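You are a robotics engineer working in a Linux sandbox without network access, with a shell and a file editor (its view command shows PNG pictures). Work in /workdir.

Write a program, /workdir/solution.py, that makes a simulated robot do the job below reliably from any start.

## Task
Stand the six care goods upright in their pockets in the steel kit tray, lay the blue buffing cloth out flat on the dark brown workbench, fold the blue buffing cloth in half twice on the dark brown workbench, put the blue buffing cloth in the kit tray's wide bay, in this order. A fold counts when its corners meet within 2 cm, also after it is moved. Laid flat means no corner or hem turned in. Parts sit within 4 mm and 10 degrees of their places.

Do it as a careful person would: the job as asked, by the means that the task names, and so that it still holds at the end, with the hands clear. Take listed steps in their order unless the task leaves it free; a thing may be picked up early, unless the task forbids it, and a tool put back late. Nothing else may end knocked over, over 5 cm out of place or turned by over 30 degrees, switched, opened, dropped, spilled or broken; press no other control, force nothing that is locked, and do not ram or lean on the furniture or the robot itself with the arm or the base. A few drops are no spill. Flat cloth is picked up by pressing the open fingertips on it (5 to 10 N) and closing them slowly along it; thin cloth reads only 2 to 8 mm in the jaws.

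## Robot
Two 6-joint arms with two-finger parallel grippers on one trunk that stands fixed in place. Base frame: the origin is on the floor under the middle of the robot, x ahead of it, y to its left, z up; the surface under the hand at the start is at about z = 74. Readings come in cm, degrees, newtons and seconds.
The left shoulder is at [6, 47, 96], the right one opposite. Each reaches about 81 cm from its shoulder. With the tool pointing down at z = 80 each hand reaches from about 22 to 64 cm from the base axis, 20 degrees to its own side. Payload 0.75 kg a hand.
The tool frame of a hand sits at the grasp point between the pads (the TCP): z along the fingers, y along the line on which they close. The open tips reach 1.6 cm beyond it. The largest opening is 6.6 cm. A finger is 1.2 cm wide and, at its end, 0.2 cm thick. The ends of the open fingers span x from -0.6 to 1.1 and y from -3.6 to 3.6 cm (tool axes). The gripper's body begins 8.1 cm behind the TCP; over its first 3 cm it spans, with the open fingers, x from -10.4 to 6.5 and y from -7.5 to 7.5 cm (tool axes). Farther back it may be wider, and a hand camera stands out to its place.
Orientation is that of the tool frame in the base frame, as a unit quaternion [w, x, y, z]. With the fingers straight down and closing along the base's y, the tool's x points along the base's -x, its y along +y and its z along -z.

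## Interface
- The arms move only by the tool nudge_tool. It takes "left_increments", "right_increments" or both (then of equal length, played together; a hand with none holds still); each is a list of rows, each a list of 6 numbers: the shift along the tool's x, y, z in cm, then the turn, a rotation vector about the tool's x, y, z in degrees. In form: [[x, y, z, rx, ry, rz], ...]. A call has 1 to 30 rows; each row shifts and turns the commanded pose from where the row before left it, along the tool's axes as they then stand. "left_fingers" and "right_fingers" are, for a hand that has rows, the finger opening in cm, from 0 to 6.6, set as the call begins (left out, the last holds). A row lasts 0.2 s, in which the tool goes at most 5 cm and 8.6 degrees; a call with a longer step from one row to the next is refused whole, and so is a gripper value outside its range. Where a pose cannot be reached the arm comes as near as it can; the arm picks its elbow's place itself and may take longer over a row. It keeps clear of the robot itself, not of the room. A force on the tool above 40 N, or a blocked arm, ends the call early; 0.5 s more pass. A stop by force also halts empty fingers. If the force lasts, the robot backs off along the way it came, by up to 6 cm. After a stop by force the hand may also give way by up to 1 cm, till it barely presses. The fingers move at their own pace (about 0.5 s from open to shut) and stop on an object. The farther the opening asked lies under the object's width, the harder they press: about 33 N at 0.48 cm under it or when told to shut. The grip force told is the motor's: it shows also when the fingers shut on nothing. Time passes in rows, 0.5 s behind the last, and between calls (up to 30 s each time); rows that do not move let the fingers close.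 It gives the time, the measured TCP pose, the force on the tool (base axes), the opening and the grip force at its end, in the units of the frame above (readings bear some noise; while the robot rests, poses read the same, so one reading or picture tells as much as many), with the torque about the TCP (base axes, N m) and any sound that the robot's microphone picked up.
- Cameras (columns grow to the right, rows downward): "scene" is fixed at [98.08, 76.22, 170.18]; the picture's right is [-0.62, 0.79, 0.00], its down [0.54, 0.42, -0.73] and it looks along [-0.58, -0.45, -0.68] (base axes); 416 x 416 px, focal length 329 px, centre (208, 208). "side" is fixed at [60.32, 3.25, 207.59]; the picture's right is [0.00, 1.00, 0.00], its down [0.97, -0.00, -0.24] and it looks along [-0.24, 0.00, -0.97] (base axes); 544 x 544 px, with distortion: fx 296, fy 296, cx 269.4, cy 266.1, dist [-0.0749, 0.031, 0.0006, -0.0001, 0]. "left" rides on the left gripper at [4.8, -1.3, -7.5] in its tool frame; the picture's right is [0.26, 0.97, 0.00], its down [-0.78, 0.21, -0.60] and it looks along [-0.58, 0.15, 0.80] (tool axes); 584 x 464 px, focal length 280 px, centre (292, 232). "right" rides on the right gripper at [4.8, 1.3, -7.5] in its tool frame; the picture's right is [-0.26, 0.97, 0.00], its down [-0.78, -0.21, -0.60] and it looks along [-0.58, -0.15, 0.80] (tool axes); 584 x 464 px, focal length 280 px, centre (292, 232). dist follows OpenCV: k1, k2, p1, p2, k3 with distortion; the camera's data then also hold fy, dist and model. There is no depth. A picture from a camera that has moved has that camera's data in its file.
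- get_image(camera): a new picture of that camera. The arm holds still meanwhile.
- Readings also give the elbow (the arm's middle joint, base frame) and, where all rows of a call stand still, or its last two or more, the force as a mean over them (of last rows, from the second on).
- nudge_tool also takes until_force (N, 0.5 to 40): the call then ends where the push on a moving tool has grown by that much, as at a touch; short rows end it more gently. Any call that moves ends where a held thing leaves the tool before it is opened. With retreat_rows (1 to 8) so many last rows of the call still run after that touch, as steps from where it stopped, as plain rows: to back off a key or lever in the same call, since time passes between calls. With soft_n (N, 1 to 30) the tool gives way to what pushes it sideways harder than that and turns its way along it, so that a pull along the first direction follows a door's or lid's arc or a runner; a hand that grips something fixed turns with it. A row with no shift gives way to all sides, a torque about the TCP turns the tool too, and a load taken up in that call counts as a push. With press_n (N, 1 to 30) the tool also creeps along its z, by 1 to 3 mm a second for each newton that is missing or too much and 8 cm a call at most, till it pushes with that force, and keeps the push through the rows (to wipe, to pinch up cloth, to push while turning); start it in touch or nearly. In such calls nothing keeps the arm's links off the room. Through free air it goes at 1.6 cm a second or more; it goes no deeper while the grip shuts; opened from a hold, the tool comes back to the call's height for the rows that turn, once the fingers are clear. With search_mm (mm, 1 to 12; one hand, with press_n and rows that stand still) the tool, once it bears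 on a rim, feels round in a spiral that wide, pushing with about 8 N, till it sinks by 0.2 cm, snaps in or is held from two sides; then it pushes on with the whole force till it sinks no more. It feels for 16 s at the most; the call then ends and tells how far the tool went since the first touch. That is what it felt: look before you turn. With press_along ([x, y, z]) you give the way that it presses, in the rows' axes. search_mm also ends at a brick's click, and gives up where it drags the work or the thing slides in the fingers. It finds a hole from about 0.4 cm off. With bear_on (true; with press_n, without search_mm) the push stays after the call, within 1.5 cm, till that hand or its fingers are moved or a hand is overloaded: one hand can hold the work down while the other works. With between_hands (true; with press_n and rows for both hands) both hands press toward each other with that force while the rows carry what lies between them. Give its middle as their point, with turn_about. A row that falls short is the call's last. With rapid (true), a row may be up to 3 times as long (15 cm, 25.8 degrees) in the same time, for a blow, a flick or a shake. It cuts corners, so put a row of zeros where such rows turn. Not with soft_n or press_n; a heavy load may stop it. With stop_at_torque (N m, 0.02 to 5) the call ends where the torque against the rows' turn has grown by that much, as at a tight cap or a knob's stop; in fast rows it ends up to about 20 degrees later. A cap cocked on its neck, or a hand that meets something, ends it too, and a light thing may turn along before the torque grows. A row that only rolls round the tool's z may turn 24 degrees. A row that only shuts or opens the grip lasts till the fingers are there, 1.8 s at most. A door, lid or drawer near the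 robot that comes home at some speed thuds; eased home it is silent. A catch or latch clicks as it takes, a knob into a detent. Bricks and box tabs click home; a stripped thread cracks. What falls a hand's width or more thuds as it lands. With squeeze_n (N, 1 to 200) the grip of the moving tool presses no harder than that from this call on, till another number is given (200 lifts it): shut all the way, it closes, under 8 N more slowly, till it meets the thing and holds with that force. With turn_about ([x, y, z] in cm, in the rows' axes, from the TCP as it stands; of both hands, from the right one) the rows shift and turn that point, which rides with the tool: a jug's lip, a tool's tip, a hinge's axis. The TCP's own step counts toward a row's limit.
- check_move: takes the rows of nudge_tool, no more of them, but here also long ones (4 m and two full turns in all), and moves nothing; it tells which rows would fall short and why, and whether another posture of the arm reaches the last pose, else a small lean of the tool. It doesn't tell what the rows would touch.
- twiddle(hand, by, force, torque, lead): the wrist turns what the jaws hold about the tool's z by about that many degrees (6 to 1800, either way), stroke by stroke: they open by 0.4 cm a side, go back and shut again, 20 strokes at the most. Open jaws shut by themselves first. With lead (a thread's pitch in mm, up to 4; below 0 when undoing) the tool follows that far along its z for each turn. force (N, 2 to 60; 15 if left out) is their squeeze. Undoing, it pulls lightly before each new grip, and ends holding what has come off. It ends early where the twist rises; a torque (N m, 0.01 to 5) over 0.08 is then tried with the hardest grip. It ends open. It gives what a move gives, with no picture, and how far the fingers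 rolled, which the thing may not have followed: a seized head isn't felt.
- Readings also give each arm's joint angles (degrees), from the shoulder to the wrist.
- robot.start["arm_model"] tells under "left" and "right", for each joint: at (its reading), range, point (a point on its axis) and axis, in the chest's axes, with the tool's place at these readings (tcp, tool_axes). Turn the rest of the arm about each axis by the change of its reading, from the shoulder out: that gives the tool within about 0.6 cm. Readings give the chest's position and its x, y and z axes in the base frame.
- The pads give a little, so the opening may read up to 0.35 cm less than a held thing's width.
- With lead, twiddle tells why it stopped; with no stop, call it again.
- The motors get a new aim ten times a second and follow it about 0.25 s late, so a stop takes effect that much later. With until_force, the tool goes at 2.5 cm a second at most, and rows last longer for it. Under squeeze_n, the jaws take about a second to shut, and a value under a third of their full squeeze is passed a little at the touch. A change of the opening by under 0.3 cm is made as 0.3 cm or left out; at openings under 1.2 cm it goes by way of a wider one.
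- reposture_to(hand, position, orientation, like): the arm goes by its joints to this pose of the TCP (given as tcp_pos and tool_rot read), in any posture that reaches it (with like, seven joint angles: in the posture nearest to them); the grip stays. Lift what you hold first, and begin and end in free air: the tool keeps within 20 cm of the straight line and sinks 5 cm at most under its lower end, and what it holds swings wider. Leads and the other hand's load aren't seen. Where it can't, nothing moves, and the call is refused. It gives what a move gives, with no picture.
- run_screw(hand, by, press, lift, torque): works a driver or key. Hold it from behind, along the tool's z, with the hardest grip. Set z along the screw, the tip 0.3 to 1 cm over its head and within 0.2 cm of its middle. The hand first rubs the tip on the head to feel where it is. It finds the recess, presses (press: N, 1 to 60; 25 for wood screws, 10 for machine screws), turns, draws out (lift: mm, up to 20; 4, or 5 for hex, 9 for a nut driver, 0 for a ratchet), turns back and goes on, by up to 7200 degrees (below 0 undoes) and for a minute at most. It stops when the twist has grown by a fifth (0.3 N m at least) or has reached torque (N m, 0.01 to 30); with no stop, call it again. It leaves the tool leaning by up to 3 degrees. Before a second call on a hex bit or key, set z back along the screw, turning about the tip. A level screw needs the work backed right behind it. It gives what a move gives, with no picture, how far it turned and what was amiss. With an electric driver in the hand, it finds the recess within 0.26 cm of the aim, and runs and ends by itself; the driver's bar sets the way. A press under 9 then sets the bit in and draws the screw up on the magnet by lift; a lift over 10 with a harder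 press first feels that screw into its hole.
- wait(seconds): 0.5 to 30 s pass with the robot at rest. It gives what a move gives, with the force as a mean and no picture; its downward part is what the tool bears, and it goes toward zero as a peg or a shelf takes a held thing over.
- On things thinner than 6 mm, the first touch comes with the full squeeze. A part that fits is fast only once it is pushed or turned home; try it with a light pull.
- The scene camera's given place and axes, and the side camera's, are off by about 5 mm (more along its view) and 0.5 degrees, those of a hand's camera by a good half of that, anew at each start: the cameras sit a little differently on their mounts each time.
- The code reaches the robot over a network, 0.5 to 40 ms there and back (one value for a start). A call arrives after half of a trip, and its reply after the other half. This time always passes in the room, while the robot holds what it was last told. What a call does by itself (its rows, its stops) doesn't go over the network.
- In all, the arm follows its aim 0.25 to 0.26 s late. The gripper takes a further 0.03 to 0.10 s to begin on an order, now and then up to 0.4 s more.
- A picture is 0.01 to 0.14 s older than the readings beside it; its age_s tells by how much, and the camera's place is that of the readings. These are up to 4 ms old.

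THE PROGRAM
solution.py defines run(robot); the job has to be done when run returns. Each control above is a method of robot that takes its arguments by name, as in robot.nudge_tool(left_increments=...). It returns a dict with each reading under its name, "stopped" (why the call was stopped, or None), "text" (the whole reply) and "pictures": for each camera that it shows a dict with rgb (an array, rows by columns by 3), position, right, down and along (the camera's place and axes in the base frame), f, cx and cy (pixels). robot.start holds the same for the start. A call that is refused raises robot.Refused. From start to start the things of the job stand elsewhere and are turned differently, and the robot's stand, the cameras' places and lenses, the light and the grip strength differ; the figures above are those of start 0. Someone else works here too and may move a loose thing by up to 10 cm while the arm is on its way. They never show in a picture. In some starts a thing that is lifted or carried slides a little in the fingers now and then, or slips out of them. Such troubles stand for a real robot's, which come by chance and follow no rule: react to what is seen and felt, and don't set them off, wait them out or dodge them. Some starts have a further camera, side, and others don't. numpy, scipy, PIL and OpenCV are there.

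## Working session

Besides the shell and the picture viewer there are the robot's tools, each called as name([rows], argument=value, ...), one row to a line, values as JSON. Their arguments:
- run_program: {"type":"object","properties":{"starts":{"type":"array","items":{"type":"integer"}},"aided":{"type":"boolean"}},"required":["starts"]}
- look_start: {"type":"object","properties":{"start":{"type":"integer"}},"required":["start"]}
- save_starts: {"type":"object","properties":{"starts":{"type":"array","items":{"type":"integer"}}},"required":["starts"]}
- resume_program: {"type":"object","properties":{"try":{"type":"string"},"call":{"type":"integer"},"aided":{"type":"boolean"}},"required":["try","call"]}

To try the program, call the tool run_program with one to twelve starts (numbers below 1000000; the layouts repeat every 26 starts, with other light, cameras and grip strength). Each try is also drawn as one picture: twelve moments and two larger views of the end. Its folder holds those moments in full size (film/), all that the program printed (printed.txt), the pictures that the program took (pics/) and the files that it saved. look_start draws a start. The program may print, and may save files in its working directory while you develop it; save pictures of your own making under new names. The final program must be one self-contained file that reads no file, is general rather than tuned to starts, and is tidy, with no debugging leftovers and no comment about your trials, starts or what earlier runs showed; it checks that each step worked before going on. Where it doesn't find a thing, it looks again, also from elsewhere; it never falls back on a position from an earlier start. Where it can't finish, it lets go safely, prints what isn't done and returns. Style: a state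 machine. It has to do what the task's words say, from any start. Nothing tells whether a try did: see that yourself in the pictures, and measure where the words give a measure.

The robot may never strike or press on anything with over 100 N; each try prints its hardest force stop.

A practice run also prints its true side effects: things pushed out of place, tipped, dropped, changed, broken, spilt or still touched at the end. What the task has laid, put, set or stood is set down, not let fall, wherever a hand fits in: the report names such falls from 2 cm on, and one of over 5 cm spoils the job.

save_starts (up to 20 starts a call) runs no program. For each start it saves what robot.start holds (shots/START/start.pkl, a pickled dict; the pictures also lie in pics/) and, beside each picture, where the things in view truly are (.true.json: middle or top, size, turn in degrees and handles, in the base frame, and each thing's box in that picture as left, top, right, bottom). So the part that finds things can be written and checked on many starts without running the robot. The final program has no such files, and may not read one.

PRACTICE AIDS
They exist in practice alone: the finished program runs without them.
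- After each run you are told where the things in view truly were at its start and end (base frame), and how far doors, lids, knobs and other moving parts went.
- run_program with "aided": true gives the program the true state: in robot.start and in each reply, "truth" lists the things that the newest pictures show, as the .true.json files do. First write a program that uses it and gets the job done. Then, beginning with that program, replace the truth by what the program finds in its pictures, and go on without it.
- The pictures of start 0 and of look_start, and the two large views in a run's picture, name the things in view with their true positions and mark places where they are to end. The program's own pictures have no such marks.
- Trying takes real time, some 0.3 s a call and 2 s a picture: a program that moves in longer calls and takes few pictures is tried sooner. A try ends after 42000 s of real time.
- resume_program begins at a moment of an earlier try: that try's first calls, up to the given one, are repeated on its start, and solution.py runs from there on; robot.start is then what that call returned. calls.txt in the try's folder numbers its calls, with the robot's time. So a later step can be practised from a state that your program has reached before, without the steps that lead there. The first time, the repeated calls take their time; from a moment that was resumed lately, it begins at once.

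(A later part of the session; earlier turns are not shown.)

```bash
cd /workdir; mkdir -p v; cat > /tmp/mont.py <<'E'
import pickle,cv2,numpy as np
ims=[]
for s in range(0,12):
    st=pickle.load(open(f'shots/{s}/start.pkl','rb'))
    im=st['pictures']['scene']['rgb'][:,:,::-1].copy()
    cv2.putText(im,str(s),(5,20),0,0.7,(0,255,255),2)
    ims.append(im)
cv2.imwrite('v/m_scene.jpg',np.vstack([np.hstack(ims[i*4:i*4+4]) for i in range(3)]))
ims=[]
for s in range(0,12):
    st=pickle.load(open(f'shots/{s}/start.pkl','rb'))
    im=st['pictures']['side']['rgb'][200:440,110:450,::-1].copy()
    im=cv2.resize(im,None,fx=1.5,fy=1.5,interpolation=cv2.INTER_CUBIC)
    cv2.putText(im,str(s),(5,20),0,0.7,(0,255,255),2)
    ims.append(im)
cv2.imwrite('v/m_side.jpg',np.vstack([np.hstack(ims[i*3:i*3+3]) for i in range(4)]))
E
python3 /tmp/mont.py
```

```text
(no output)
```

View /workdir/v/m_scene.jpg

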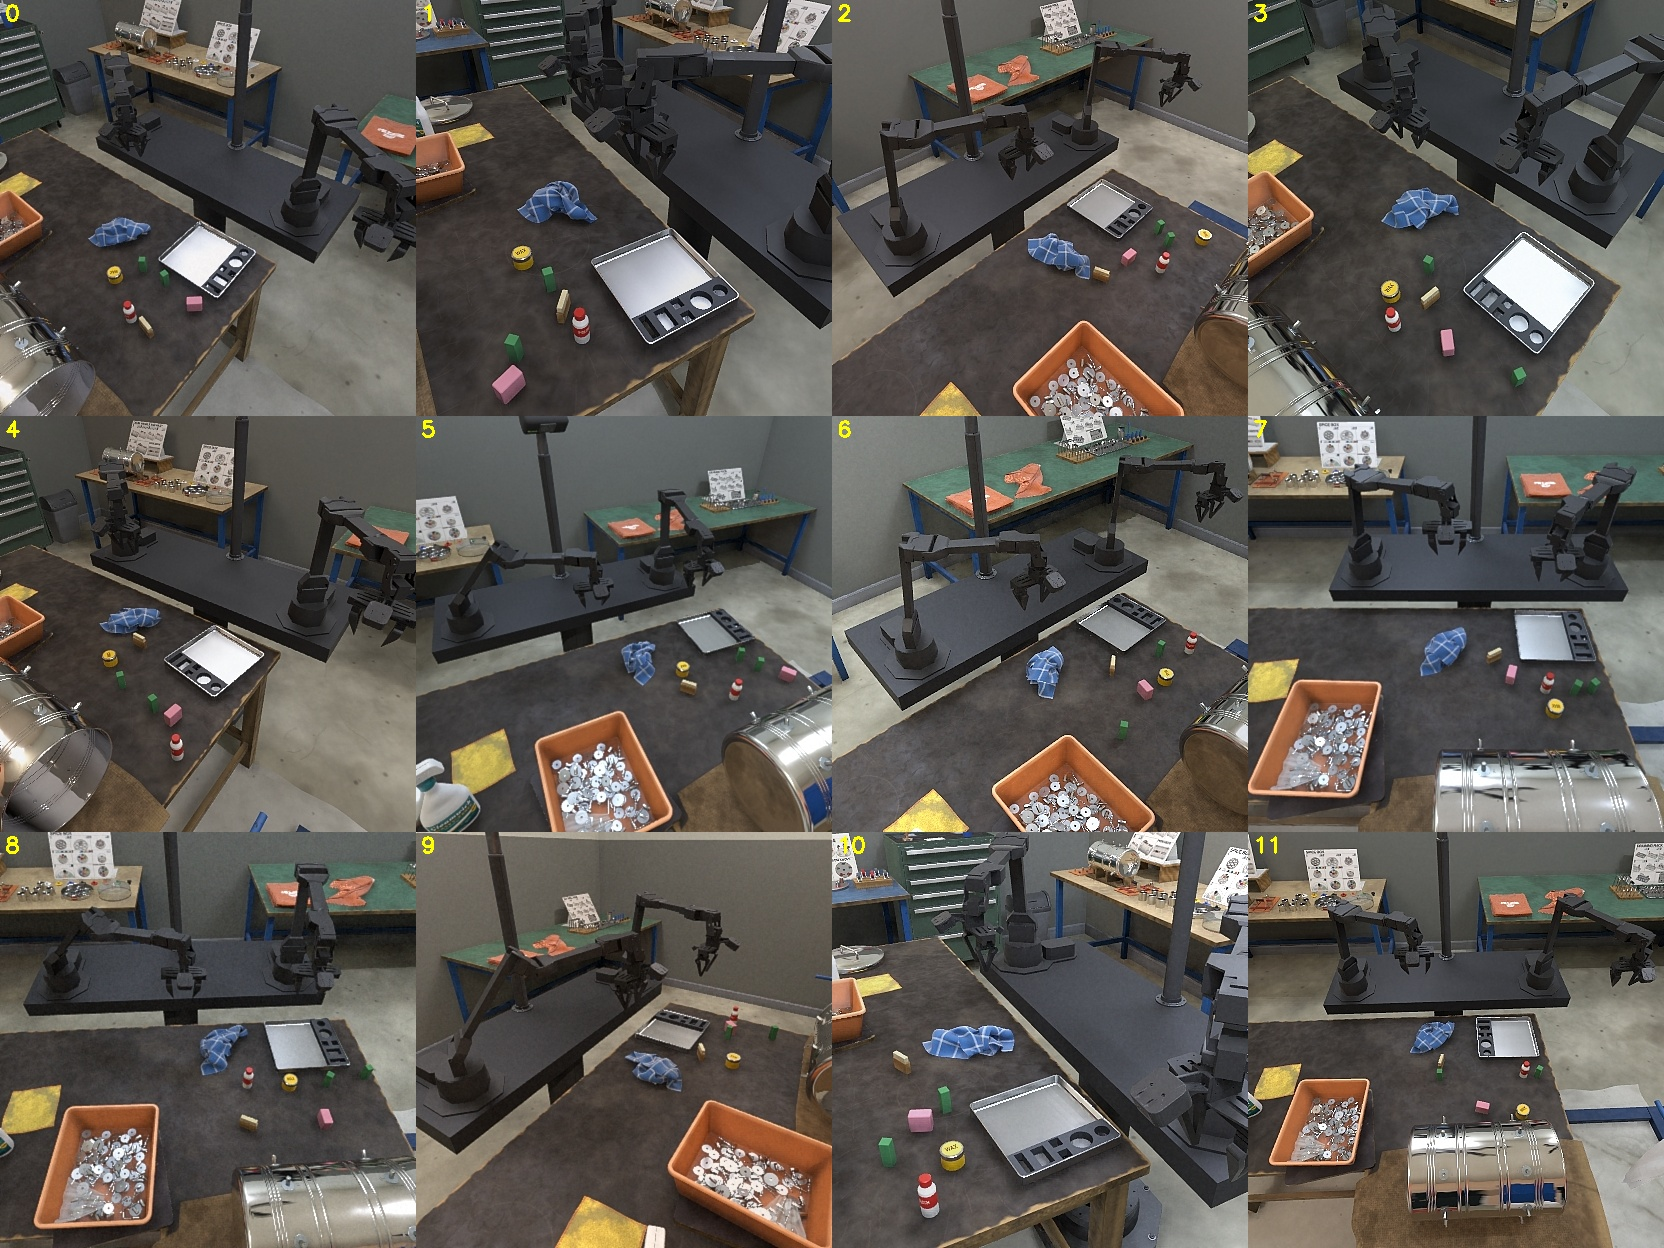

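View /workdir/v/m_side.jpg

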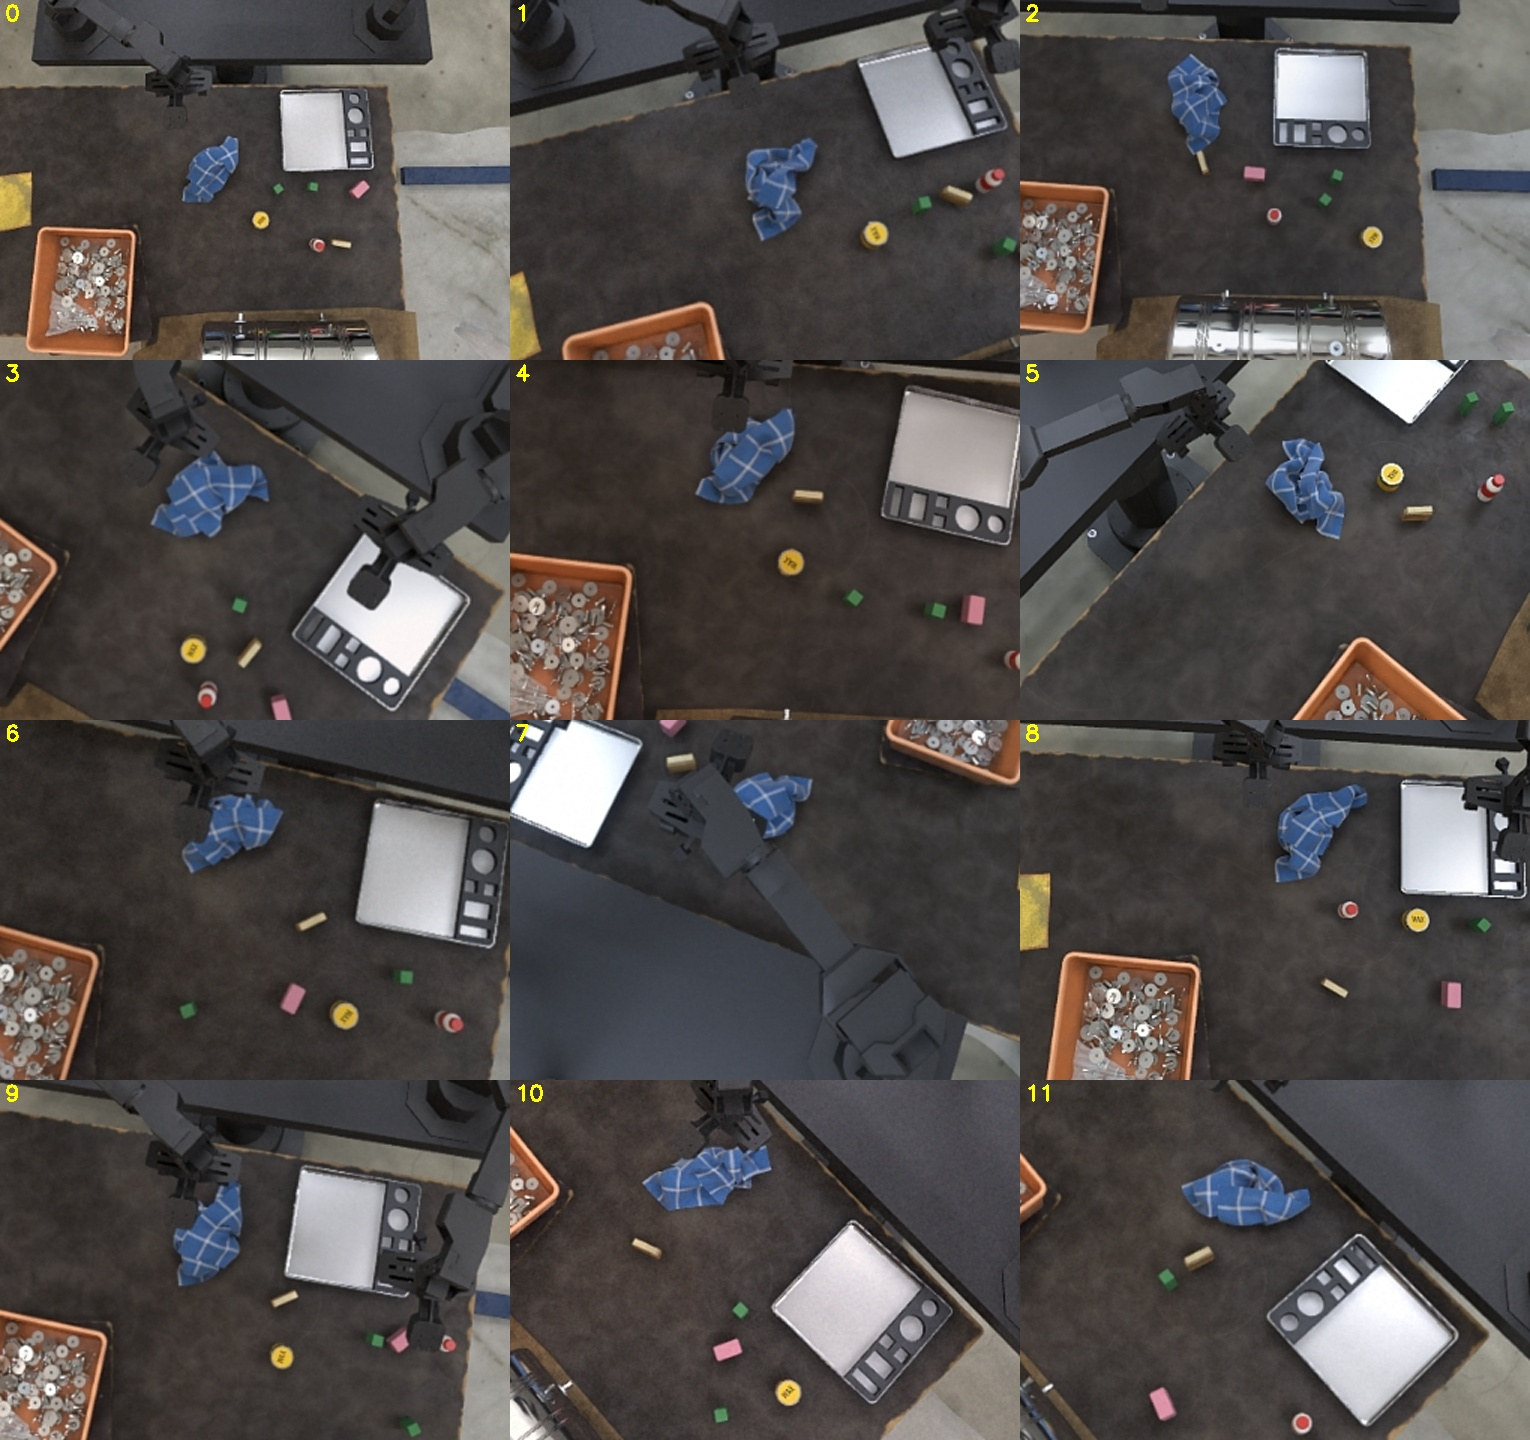

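```bash
cd /workdir; pip list 2>/dev/null | head -50; cat > solution.py <<'E'
import numpy as np, pickle, time
from scipy.spatial.transform import Rotation as Rot
def q2R(q): return Rot.from_quat([q[1],q[2],q[3],q[0]]).as_matrix()
def down(yaw,tilt=0):
    return Rot.from_euler('z',yaw,degrees=True).as_matrix()@Rot.from_euler('y',-tilt,degrees=True).as_matrix()@np.diag([-1.,1,-1])
def rows(p0,R0,p1,R1,step=3.,ang=7.):
    rv=Rot.from_matrix(R0.T@R1).as_rotvec()
    n=int(max(1,np.ceil(np.linalg.norm(p1-p0)/step),np.ceil(np.degrees(np.linalg.norm(rv))/ang)))
    out=[];R=R0
    for i in range(n):
        out.append(list(R.T@(p1-p0)/n)+list(np.degrees(rv/n)));R=R@Rot.from_rotvec(rv/n).as_matrix()
    return out
def run(robot):
    s=robot.start; log=[s]
    cmd={h:(np.array(s[h+'_tcp_pos']),q2R(s[h+'_tool_rot'])) for h in('left','right')}
    def go(h,p,R,**k):
        p=np.array(p,float)
        t=time.time()
        r=robot.nudge_tool(**{h+'_increments':rows(*cmd[h],p,R)},**k); cmd[h]=(p,R)
        e=Rot.from_matrix(q2R(r[h+'_tool_rot'])@R.T).as_rotvec(degrees=True)
        print('go',h,p,'err',np.round(np.array(r[h+'_tcp_pos'])-p,2),e.round(1),r[h+'_wrist_force'],r['stopped'],r['clock'],list(r.get('pictures',{})),round(time.time()-t,1))
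        log.append(r)
        return r
    def pic(c):
        t=time.time()
        r=robot.get_image(camera=c); log.append(r); print('pic',c,r['clock'] if 'clock' in r else None,round(time.time()-t,1)); return r
    r=go('left',[42,36,100],down(0)); print(r['text']); print([k for k in r])
    r=pic('left'); print(r['text']); print([k for k in r]); print(r.get('truth'))
    go('left',[42,36,100],down(0))
    go('left',[42,36,100],down(0))
    go('left',[42,38,88],down(0));pic('left')
    go('left',[38,38,82],down(0));pic('left')
    go('left',[38,38,82],down(-90));pic('left')
    go('left',[38,38,90],down(-90));pic('left')
    go('left',[55,28,90],down(0));pic('left')
    go('left',[55,28,90],down(0),left_fingers=0);pic('left')
    go('left',[55,28,90],down(0),left_fingers=3);pic('left')
    go('left',[62,28,90],down(0,20),left_fingers=6.6);pic('left')
    r=robot.check_move(left_increments=[[0,0,30,0,0,0]]); print(r)
    go('right',[45,-10,90],down(30));pic('right')
    pic('side');pic('scene')
    pickle.dump(log,open('log.pkl','wb'))
E
```

```text
(no output)
```

run_program(starts=[0], aided=true)

```text
start 0: the program ran to its end; ended at 20 s after 25 calls; force stops 0; side effects: none; picture: runs/003_start0/film.png
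truly, at the start (base frame, cm): steel kit tray middle [37.7, 28.3, 75.4], turned -89.0 degrees; polish bottle middle [71.0, 24.2, 78.4], turned 74.0 degrees; wax jar middle [64.0, 8.4, 76.0], turned -42.0 degrees; buffing bar middle [55.3, 13.3, 77.1], turned 36.0 degrees; buffing bar middle [54.8, 23.4, 77.1], turned -102.0 degrees; scouring block middle [55.6, 37.2, 76.3], turned 131.0 degrees; hand brush middle [70.7, 30.9, 76.5], turned 80.0 degrees; blue buffing cloth middle [49.4, -6.0, 76.5], its own corners [[50.0, -12.0, 74.1], [58.5, -14.7, 74.1], [51.9, -13.3, 77.6], [42.6, 1.6, 74.1]], 17% lying open; dark brown workbench top [60.0, -30.5, 74.0], turned -90.0 degrees; kit tray's wide bay top [37.8, 24.8, 74.4], turned -89.0 degrees
truly, at the end (base frame, cm): steel kit tray middle [37.7, 28.3, 75.4], turned -89.0 degrees; polish bottle middle [71.0, 24.2, 78.4], turned 74.0 degrees; wax jar middle [64.0, 8.4, 76.0], turned -42.0 degrees; buffing bar middle [55.3, 13.3, 77.1], turned 36.0 degrees; buffing bar middle [54.8, 23.4, 77.1], turned -102.0 degrees; scouring block middle [55.6, 37.2, 76.3], turned 131.0 degrees; hand brush middle [70.7, 30.9, 76.5], turned 80.0 degrees; blue buffing cloth middle [49.4, -6.0, 76.5], its own corners [[50.0, -12.0, 74.1], [58.5, -14.7, 74.1], [51.9, -13.3, 77.6], [42.6, 1.6, 74.1]], 17% lying open; dark brown workbench top [60.0, -30.5, 74.0], turned -90.0 degrees; kit tray's wide bay top [37.8, 24.8, 74.4], turned -89.0 degrees; sleeve nut middle [88.9, 24.0, 93.5], turned -90.0 degrees; sleeve nut middle [88.9, 24.0, 82.7], turned -90.0 degrees; washer middle [89.9, 24.0, 93.0], turned -90.0 degrees; washer middle [89.9, 24.0, 83.0], turned -90.0 degrees; sleeve nut middle [96.6, 24.0, 101.1], turned -90.0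 degrees; washer middle [97.0, 24.0, 100.2], turned -90.0 degrees
s at the shoulder); short by 11.1 cm and 0.0 degrees; no clear posture reaches the last pose from here)', 'truth': [{'name': 'steel kit tray', 'centre': [37.7, 28.3, 75.4], 'size': [26.8, 24.6, 2.8], 'yaw': -89.0, 'tilt': 0, 'foot_top_z': [74.0, 76.8]}, {'name': 'polish bottle', 'centre': [71.0, 24.2, 78.4], 'size': [3.2, 3.2, 8.8], 'yaw': 74.0, 'tilt': 0, 'foot_top_z': [74.0, 82.8]}, {'name': 'wax jar', 'centre': [64.0, 8.4, 76.0], 'size': [4.9, 4.9, 4.0], 'yaw': -42.0, 'tilt': 0, 'foot_top_z': [74.0, 78.0]}, {'name': 'buffing bar', 'centre': [55.3, 13.3, 77.1], 'size': [2.2, 2.2, 6.2], 'yaw': 36.0, 'tilt': 0, 'foot_top_z': [74.0, 80.2]}, {'name': 'buffing bar', 'centre': [54.8, 23.4, 77.1], 'size': [2.2, 2.2, 6.2], 'yaw': -102.0, 'tilt': 0, 'foot_top_z': [74.0, 80.2]}, {'name': 'scouring block', 'centre': [55.6, 37.2, 76.3], 'size': [5.0, 2.8, 4.6], 'yaw': 131.0, 'tilt': 0, 'foot_top_z': [74.0, 78.6]}, {'name': 'hand brush', 'centre': [70.7, 30.9, 76.5], 'size': [5.6, 1.6, 5.0], 'yaw': 80.0, 'tilt': 0, 'foot_top_z': [74.0, 79.0]}, {'name': 'blue buffing cloth', 'centre': [49.4, -6.0, 76.5], 'corners': [[58.8, -6.7, 75.4], [40.5, 1.9, 75.6], [39.3, -1.3, 74.1], [58.5, -14.7, 74.1]], 'top_z': 80.3, 'own_corners': [[50.0, -12.0, 74.1], [58.5, -14.7, 74.1], [51.9, -13.3, 77.6], [42.6, 1.6, 74.1]], 'lies_open': 0.17}, {'name': 'dark brown workbench', 'top': [60.0, -30.5, 74.0], 'size': [158.0, 72.0], 'yaw': -90.0}, {'name': "kit tray's wide bay", 'top': [37.8, 24.8, 74.4], 'size': [19.0, 23.8], 'yaw': -89.0}, {'name': 'sleeve nut', 'centre': [88.9, 24.0, 93.5], 'size': [1.0, 0.8, 1.9], 'yaw': -90.0, 'tilt': 68, 'foot_top_z': [92.7, 94.2]}, {'name': 'sleeve nut', 'centre': [88.9, 24.0, 82.7], 'size': [1.0, 0.8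, 1.9], 'yaw': -90.0, 'tilt': 113, 'foot_top_z': [81.9, 83.4]}, {'name': 'washer', 'centre': [89.9, 24.0, 93.0], 'size': [2.6, 2.6, 0.2], 'yaw': -90.0, 'tilt': 67, 'foot_top_z': [91.8, 94.3]}, {'name': 'washer', 'centre': [89.9, 24.0, 83.0], 'size': [2.6, 2.6, 0.2], 'yaw': -90.0, 'tilt': 112, 'foot_top_z': [81.8, 84.2]}, {'name': 'sleeve nut', 'centre': [96.6, 24.0, 101.1], 'size': [1.0, 0.8, 1.9], 'yaw': -90.0, 'tilt': 22, 'foot_top_z': [100.1, 102.2]}, {'name': 'washer', 'centre': [97.0, 24.0, 100.2], 'size': [2.6, 2.6, 0.2], 'yaw': -90.0, 'tilt': 23, 'foot_top_z': [99.6, 100.7]}], 'pictures': {}}
go right [ 45. -10.  90.] err [-0.26  0.06  0.13] [-0.2  0.3 -0.5] [-3.2, -2.8, 0.1] None 20.3 [] 1.0
pic right None 0.4
pic side None 0.5
pic scene None 0.3
```

```bash
cd /workdir; ls runs/003_start0 runs/003_start0/*/; cut -c1-420 runs/003_start0/printed.txt; head -c 1200 runs/003_start0/calls.txt
```

```text
runs/003_start0:
calls.txt
film
film.png
log.pkl
pics
printed.txt
solution.py

runs/003_start0/film/:
00_0s.png
01_0s.png
02_6s.png
03_6s.png
04_12s.png
05_12s.png
06_17s.png
07_17s.png
08_20s.png
09_20s.png
10_20s.png
11_20s.png

runs/003_start0/pics/:
000_left.json
000_left.png
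000_right.json
000_right.png
000_scene.json
000_scene.png
000_side.json
000_side.png
002_left.json
002_left.png
007_left.json
007_left.png
009_left.json
009_left.png
011_left.json
011_left.png
014_left.json
014_left.png
016_left.json
016_left.png
018_left.json
018_left.png
021_left.json
021_left.png
023_left.json
023_left.png
026_right.json
026_right.png
027_side.json
027_side.png
028_scene.json
028_scene.png
go left [ 42.  36. 100.] err [-0.23  0.34 -0.59] [ 1.1  0.5 -0.2] [-1.7, -0.1, -0.1] None 3.4 [] 1.9
clock: 3.4
left_tcp_pos: [41.77, 36.34, 99.41]
left_tool_rot: [-0.004, 0.002, 1.0, 0.01]
left_wrist_force: [-1.7, -0.1, -0.1]
left_moment: [0.04, 0.05, -0.06]
left_opening: 6.59
left_gripper_force: 0.0
left_joint angles: [17.1, 4.4, 0.0, 97.3, -1.0, 79.2, 17.0]
left_elbow: [13.9, 44.61, 125.5]
right_tcp_pos: [33.3, -11.73, 102.99]
right_tool_rot: [-0.006, -0.002, 1.0, -0.007]
right_wrist_force: [0.0, 1.6, 0.7]
right_moment: [-0.06, 0.03, 0.01]
right_opening: 6.59
right_gripper_force: 0.1
right_joint angles: [52.3, 18.1, 0.0, 71.4, 0.0, 91.6, 51.9]
right_elbow: [15.2, -35.19, 122.72]
left joints allow a turn about the tool's z of: [190.0, -150.0]
chest position: [0.01, 0.01, 96.0]
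chest axes: [[1.0, 0.0, 0.0], [0.0, 1.0, 0.0], [0.0, 0.0, 1.0]]
['stopped', 'text', 'clock', 'left_tcp_pos', 'left_tool_rot', 'left_wrist_force', 'left_moment', 'left_opening', 'left_gripper_force', 'left_joint angles', 'left_elbow', 'right_tcp_pos', 'right_tool_rot', 'right_wrist_force', 'right_moment', 'right_opening', 'right_gripper_force', 'right_joint angles', 'right_elbow', "left joints allow a turn about the tool's z of", 'chest position', 'chest axes', 'truth', 'pictures'
pic left None 0.4
taken
['stopped', 'text', 'taken', 'truth', 'pictures']
[{'name': 'steel kit tray', 'centre': [37.7, 28.3, 75.4], 'size': [26.8, 24.6, 2.8], 'yaw': -89.0, 'tilt': 0, 'foot_top_z': [74.0, 76.8]}, {'name': 'polish bottle', 'centre': [71.0, 24.2, 78.4], 'size': [3.2, 3.2, 8.8], 'yaw': 74.0, 'tilt': 0, 'foot_top_z': [74.0, 82.8]}, {'name': 'wax jar', 'centre': [64.0, 8.4, 76.0], 'size': [4.9, 4.9, 4.0], 'yaw': -42.0, 'tilt': 0, 'foot_top_z': [74.0, 78.0]}, {'name': 'buffing b
go left [ 42.  36. 100.] err [-0.14  0.35 -0.56] [1.3 0.3 0. ] [-1.8, 1.2, -0.5] None 4.1 [] 0.4
go left [ 42.  36. 100.] err [-0.13  0.34 -0.56] [1.3 0.3 0. ] [-2.4, 1.1, -0.4] None 4.9 [] 0.4
go left [42. 38. 88.] err [0.06 0.26 0.04] [ 1.  -0.3  0.1] [0.5, -1.1, 0.0] None 6.4 [] 0.9
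pic left None 0.5
go left [38. 38. 82.] err [0.32 0.68 0.14] [ 0.9 -0.5  0.2] [-0.4, 0.8, -0.6] None 7.5 [] 0.7
pic left None 0.3
go left [38. 38. 82.] err [ 0.19  0.6  -0.18] [ 1.  -0.3  0.9] [0.3, 0.0, 0.4] None 10.7 [] 1.7
pic left None 0.4
go left [38. 38. 90.] err [-0.17  0.68 -0.89] [1.4 0.9 0.6] [0.4, 0.7, -1.5] None 11.8 [] 0.7
pic left None 0.4
go left [55. 28. 90.] err [-0.27  0.75 -0.63] [ 1.5  0.7 -0.2] [-2.5, 0.7, 0.6] None 15.2 [] 2.1
pic left None 0.5
go left [55. 28. 90.] err [-0.21  0.75 -0.64] [1.5 0.5 0.1] [-0.8, 0.8, 0.3] None 16.4 [] 0.7
pic left None 0.4
go left [55. 28. 90.] err [-0.16  0.73 -0.68] [1.5 0.5 0.1] [0.3, 0.5, 0.7] None 17.3 [] 0.5
pic left None 0.4
go left [62. 28. 90.] err [-0.16  0.44 -0.29] [ 1.1  0.5 -0.4] [0.2, -0.5, 0.2] None 18.5 [] 0.7
pic left None 0.5
{'stopped': None, 'text': 'left hand would fall short: row 1 (row 1: joint 2 at its end (1 is at the shoulder); short by 11.1 cm and 0.0 degrees; no clear posture reaches the last pose from here)', 'left hand would fall short': 'row 1 (row 1: joint 2 at its end (1 is at the shoulder); short by 11.1 cm and 0.0 degrees; no clear posture reaches the last pose from here)', 'truth': [{'name': 'steel kit tray', 'centre': [
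go right [ 45. -10.  90.] err [-0.26  0.06  0.13] [-0.2  0.3 -0.5] [-3.2, -2.8, 0.1] None 20.3 [] 1.0
pic right None 0.4
pic side None 0.5
pic scene None 0.3
1 3.4 s nudge_tool
2 3.4 s get_image
3 4.1 s nudge_tool
4 4.9 s nudge_tool
5 6.4 s nudge_tool
6 6.4 s get_image
7 7.5 s nudge_tool
8 7.6 s get_image
9 10.7 s nudge_tool
10 10.7 s get_image
11 11.8 s nudge_tool
12 11.9 s get_image
13 15.2 s nudge_tool
14 15.2 s get_image
15 16.4 s nudge_tool
16 16.4 s get_image
17 17.3 s nudge_tool
18 17.4 s get_image
19 18.5 s nudge_tool
20 18.5 s get_image
21 18.5 s check_move
22 20.3 s nudge_tool
23 20.3 s get_image
24 20.3 s get_image
25 20.3 s get_image
```

```bash
cd /workdir; cat > mont.py <<'E'
import sys,cv2,numpy as np,os
# mont.py out cols scale files...
out,cols,sc=sys.argv[1],int(sys.argv[2]),float(sys.argv[3])
fs=sys.argv[4:]
ims=[cv2.imread(f) for f in fs]
H=max(i.shape[0] for i in ims);W=max(i.shape[1] for i in ims)
t=[]
for f,i in zip(fs,ims):
    c=np.zeros((H,W,3),np.uint8);c[:i.shape[0],:i.shape[1]]=i
    c=cv2.resize(c,None,fx=sc,fy=sc,interpolation=cv2.INTER_AREA if sc<1 else cv2.INTER_CUBIC)
    cv2.putText(c,os.path.basename(f)[:-4],(4,14),0,0.45,(0,255,255),1);t.append(c)
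while len(t)%cols:t.append(t[0]*0)
cv2.imwrite(out,np.vstack([np.hstack(t[i:i+cols]) for i in range(0,len(t),cols)]),[cv2.IMWRITE_JPEG_QUALITY,92])
E
P=runs/003_start0/pics; python3 mont.py v/a.jpg 3 1 $P/{002,007,009,011,016,018,021,023}_left.png $P/026_right.png
```

```text
(no output)
```

View /workdir/v/a.jpg

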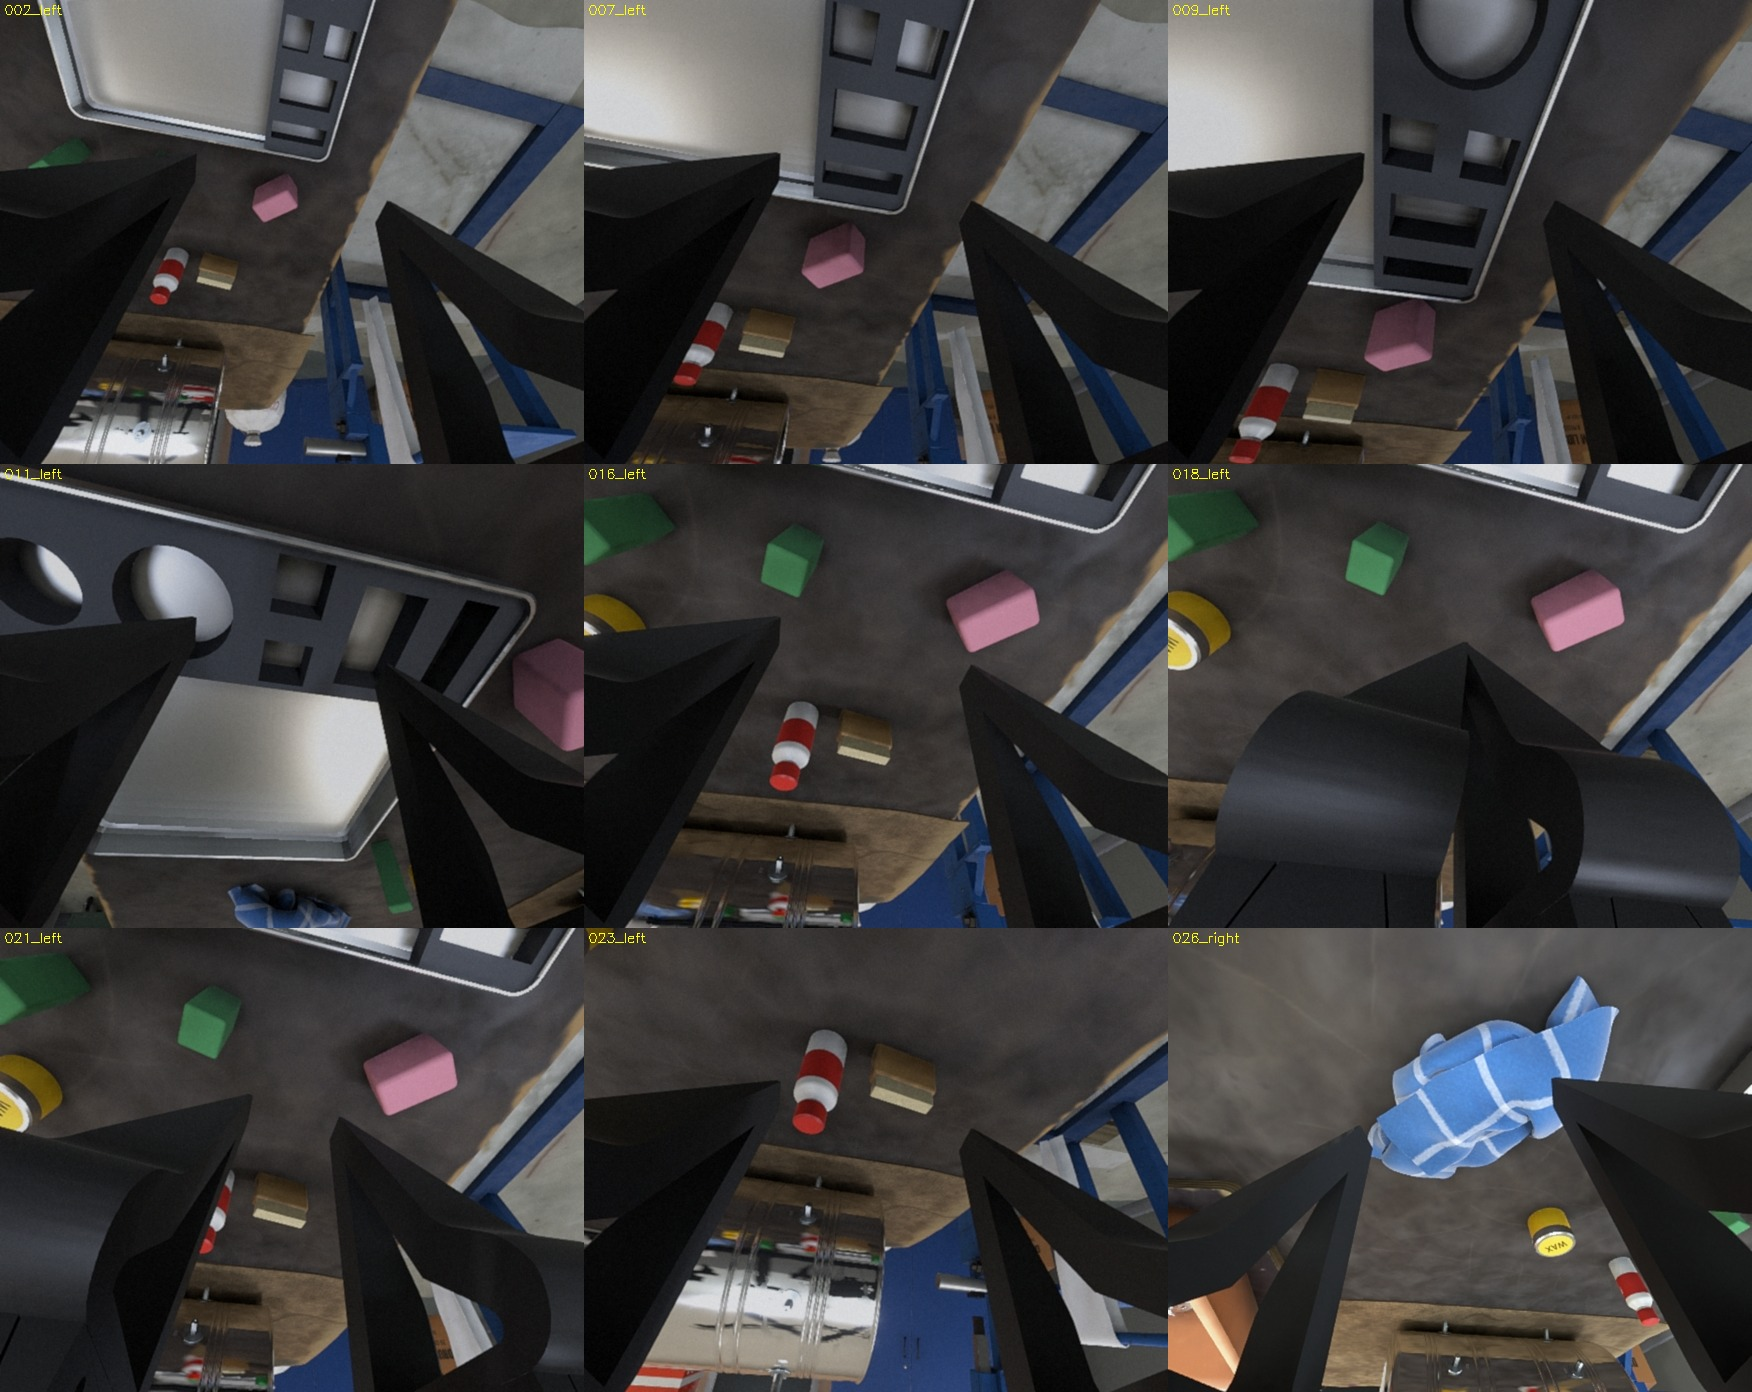

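```bash
cd /workdir; mkdir -p src exp; cat > src/a_base.py <<'E'
import cv2
import numpy as np
from scipy import ndimage, optimize
from scipy.spatial.transform import Rotation

UP = np.array([0.0, 0.0, 1.0])


# ---------------------------------------------------------------- geometry

def vec(*values):
    return np.array(values, float)


def unit(v):
    v = np.asarray(v, float)
    return v / max(np.linalg.norm(v), 1e-9)


def norm(v):
    return float(np.linalg.norm(v))


def wrap(angle, period=360.0):
    return (angle + period / 2) % period - period / 2


def heading(v):
    return float(np.degrees(np.arctan2(v[1], v[0])))


def direction(angle):
    return vec(np.cos(np.radians(angle)), np.sin(np.radians(angle)), 0.0)


def turn(rotvec):
    """Rotation matrix of a rotation vector in degrees."""
    return cv2.Rodrigues(np.radians(np.asarray(rotvec, float)).reshape(3, 1))[0]


def turn_of(matrix):
    """Rotation vector in degrees of a rotation matrix."""
    return Rotation.from_matrix(matrix).as_rotvec(degrees=True)


def about_z(angle):
    return turn([0.0, 0.0, angle])


def from_quaternion(q):
    return Rotation.from_quat([q[1], q[2], q[3], q[0]]).as_matrix()


def to_quaternion(matrix):
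    x, y, z, w = Rotation.from_matrix(matrix).as_quat()
    return [float(w), float(x), float(y), float(z)]


def pointing_down(yaw, lean=0.0, lean_to=None):
    """Tool axes with the camera facing `yaw`, the fingers leaning by `lean` toward heading `lean_to`."""
    toward = direction(yaw if lean_to is None else lean_to)
    return turn(lean * np.cross(toward, UP)) @ about_z(yaw) @ np.diag([-1.0, 1.0, -1.0])


class Pose:
    """A rigid frame: position p and axes R (columns)."""

    def __init__(self, p, R):
        self.p = np.array(p, float)
        self.R = np.array(R, float)

    def __matmul__(self, other):
        return Pose(self.p + self.R @ other.p, self.R @ other.R)

    def inverse(self):
        return Pose(-self.R.T @ self.p, self.R.T)

    def apply(self, points):
        return np.asarray(points, float) @ self.R.T + self.p

    def local(self, points):
        return (np.asarray(points, float) - self.p) @ self.R

    def shifted(self, shift):
        return Pose(self.p + shift, self.R)

    def moved(self, twist):
        """Shifted by twist[:3] and turned about its origin by twist[3:], in the base's axes."""
        return Pose(self.p + twist[:3], turn(twist[3:]) @ self.R)

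    def twist_to(self, other):
        return np.concatenate([other.p - self.p, turn_of(other.R @ self.R.T)])

    def toward(self, other, share):
        return self.moved(share * self.twist_to(other))


class Kinematics:
    """One arm's six joints, from the model that the robot gives."""

    def __init__(self, model, chest):
        used = [i for i, axis in enumerate(model["axis"]) if norm(axis) > 0.5]
        self.used = used
        self.at = np.array(model["at"])[used]
        self.limits = np.array(model["range"])[used]
        self.points = chest.apply(np.array(model["point"])[used])
        self.axes = np.array([unit(chest.R @ model["axis"][i]) for i in used])
        tool_axes = Rotation.from_matrix(np.array(model["tool_axes"]).T).as_matrix()
        self.tool = chest @ Pose(model["tcp"], tool_axes)
        self.shoulder = self.points[1]

    def chain(self, q):
        """The tool's pose and each joint's point and axis at joint angles q."""
        R, p = np.eye(3), np.zeros(3)
        points, axes = np.empty((6, 3)), np.empty((6, 3))
        for i in range(6):
            points[i], axes[i] = R @ self.points[i] + p, R @ self.axes[i]
            step = turn(axes[i] * (q[i] - self.at[i]))
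            R, p = step @ R, step @ (p - points[i]) + points[i]
        return Pose(p, R) @ self.tool, points, axes

    def forward(self, q):
        return self.chain(q)[0]

    def jacobian(self, q):
        """The tool's pose, and its shift (cm) and turn (degrees) for a degree of each joint."""
        tool, points, axes = self.chain(q)
        return tool, np.vstack([np.radians(np.cross(axes, tool.p - points)).T, axes.T])

    def inverse(self, pose, seed):
        """Joint angles near `seed` that reach `pose`, or None."""
        q = np.array(seed, float)
        for _ in range(40):
            tool, jacobian = self.jacobian(q)
            miss = tool.twist_to(pose)
            if np.abs(miss).max() < 0.002:
                return q
            step = np.linalg.solve(jacobian.T @ jacobian + 1e-5 * np.eye(6), jacobian.T @ miss)
            q += step * min(1.0, 25.0 / np.abs(step).max())
        return None
E
cat > src/dev.py <<'E'

import pickle, time
def _rows(a,b,step=3.,ang=7.):
    t=a.twist_to(b); n=int(max(1,np.ceil(norm(t[:3])/step),np.ceil(norm(t[3:])/ang)))
    out=[]
    for i in range(n):
        u,v=a.toward(b,i/n),a.toward(b,(i+1)/n); d=u.inverse()@v
        out.append([float(x) for x in list(d.p)+list(turn_of(d.R))])
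    return out
class Dev:
    def __init__(s,robot):
        s.r=robot; s.last=robot.start; s.log=[]; st=robot.start
        s.cmd={h:s.read(h) for h in('left','right')}
        s.start={k:v for k,v in st.items()}
    def read(s,h): return Pose(s.last[h+'_tcp_pos'],from_quaternion(s.last[h+'_tool_rot']))
    def rec(s,h,tag):
        s.log.append(dict(kind='move',tag=tag,h=h,cmd=(s.cmd[h].p,s.cmd[h].R),r={k:v for k,v in s.last.items() if k not in('truth','text')}))
    def repo(s,h,P):
        s.last=s.r.reposture_to(hand=h,position=[float(x) for x in P.p],orientation=to_quaternion(P.R)); s.cmd[h]=P; s.rec(h,'repo')
    def go(s,h,P,tag='',step=3.,**k):
        rows=_rows(s.cmd[h],P,step)
        for i in range(0,len(rows),30): s.last=s.r.nudge_tool(**{h+'_increments':rows[i:i+30]},**k)
        s.cmd[h]=P; s.rec(h,tag)
        return s.last
    def err(s,h): return s.cmd[h].twist_to(s.read(h)).round(2)
    def pic(s,c):
        r=s.r.get_image(camera=c); s.log.append(dict(kind='pic',c=c,pic=r['pictures'][c],truth=r.get('truth'),r={k:v for k,v in s.last.items() if k not in('truth','text')})); return r['pictures'][c]
    def thing(s,name): return [t for t in s.r.start['truth'] if t['name']==name][0]
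    def save(s): pickle.dump((s.start,s.log),open('log.pkl','wb'))
E
cat > exp/e2.py <<'E'
def run(robot):
    d=Dev(robot); rng=np.random.default_rng(1)
    st=robot.start
    chest=Pose(st['chest position'],np.array(st['chest axes']).T)
    K={h:Kinematics(st['arm_model'][h],chest) for h in('left','right')}
    T=d.thing('steel kit tray'); c=np.array(T['centre']); TR=about_z(T['yaw'])
    strip=c+TR@vec(-9.5,0,1)
    h='left'
    d.repo(h,Pose([c[0],c[1]+8,100],pointing_down(0))); print(d.err(h))
    # hysteresis
    P0=d.cmd[h]
    for ax in range(3):
        for k in [1,2,3,4,5,6,5,4,3,2,1,0,-1,-2,-3,-4,-5,-6,-5,-4,-3,-2,-1,0]:
            d.go(h,P0.shifted(np.eye(3)[ax]*k*0.3),tag=f'hy{ax}')
    q=K[h].at.copy(); q=np.array(d.last[h+'_joint angles'])[K[h].used]
    n=0
    while n<45:
        yaw=rng.uniform(-140,120); lean=rng.uniform(0,35)*(rng.random()<0.7); lt=rng.uniform(-180,180)
        R=pointing_down(yaw,lean,lt); dist=rng.uniform(16,36)
        look=R@unit([-0.3,0.15,0.9])
        aim=strip+np.append(rng.uniform(-3,3,2),0)
        p=aim-look*dist-R@vec(4.8,-1.3,-7.5)
        if p[2]<86: continue
        P=Pose(p,R); qq=q; ok=True
        for s_ in np.linspace(0.1,1,10):
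            Pi=d.cmd[h].toward(P,s_); qq=K[h].inverse(Pi,qq)
            if qq is None or (qq<K[h].limits[:,0]+8).any() or (qq>K[h].limits[:,1]-8).any() or qq[4]<15 or Pi.p[0]<22: ok=False;break
        if not ok: continue
        q=qq; d.go(h,P,tag='view'); d.pic(h); n+=1
        print(n,d.err(h),d.last['stopped'])
    d.save()
E
cat > mk.sh <<'E'
#!/bin/bash
cat "$@" > solution.py; python3 -c "import ast;ast.parse(open('solution.py').read())"
E
chmod +x mk.sh; ./mk.sh src/a_base.py src/dev.py exp/e2.py
```

```text
(no output)
```

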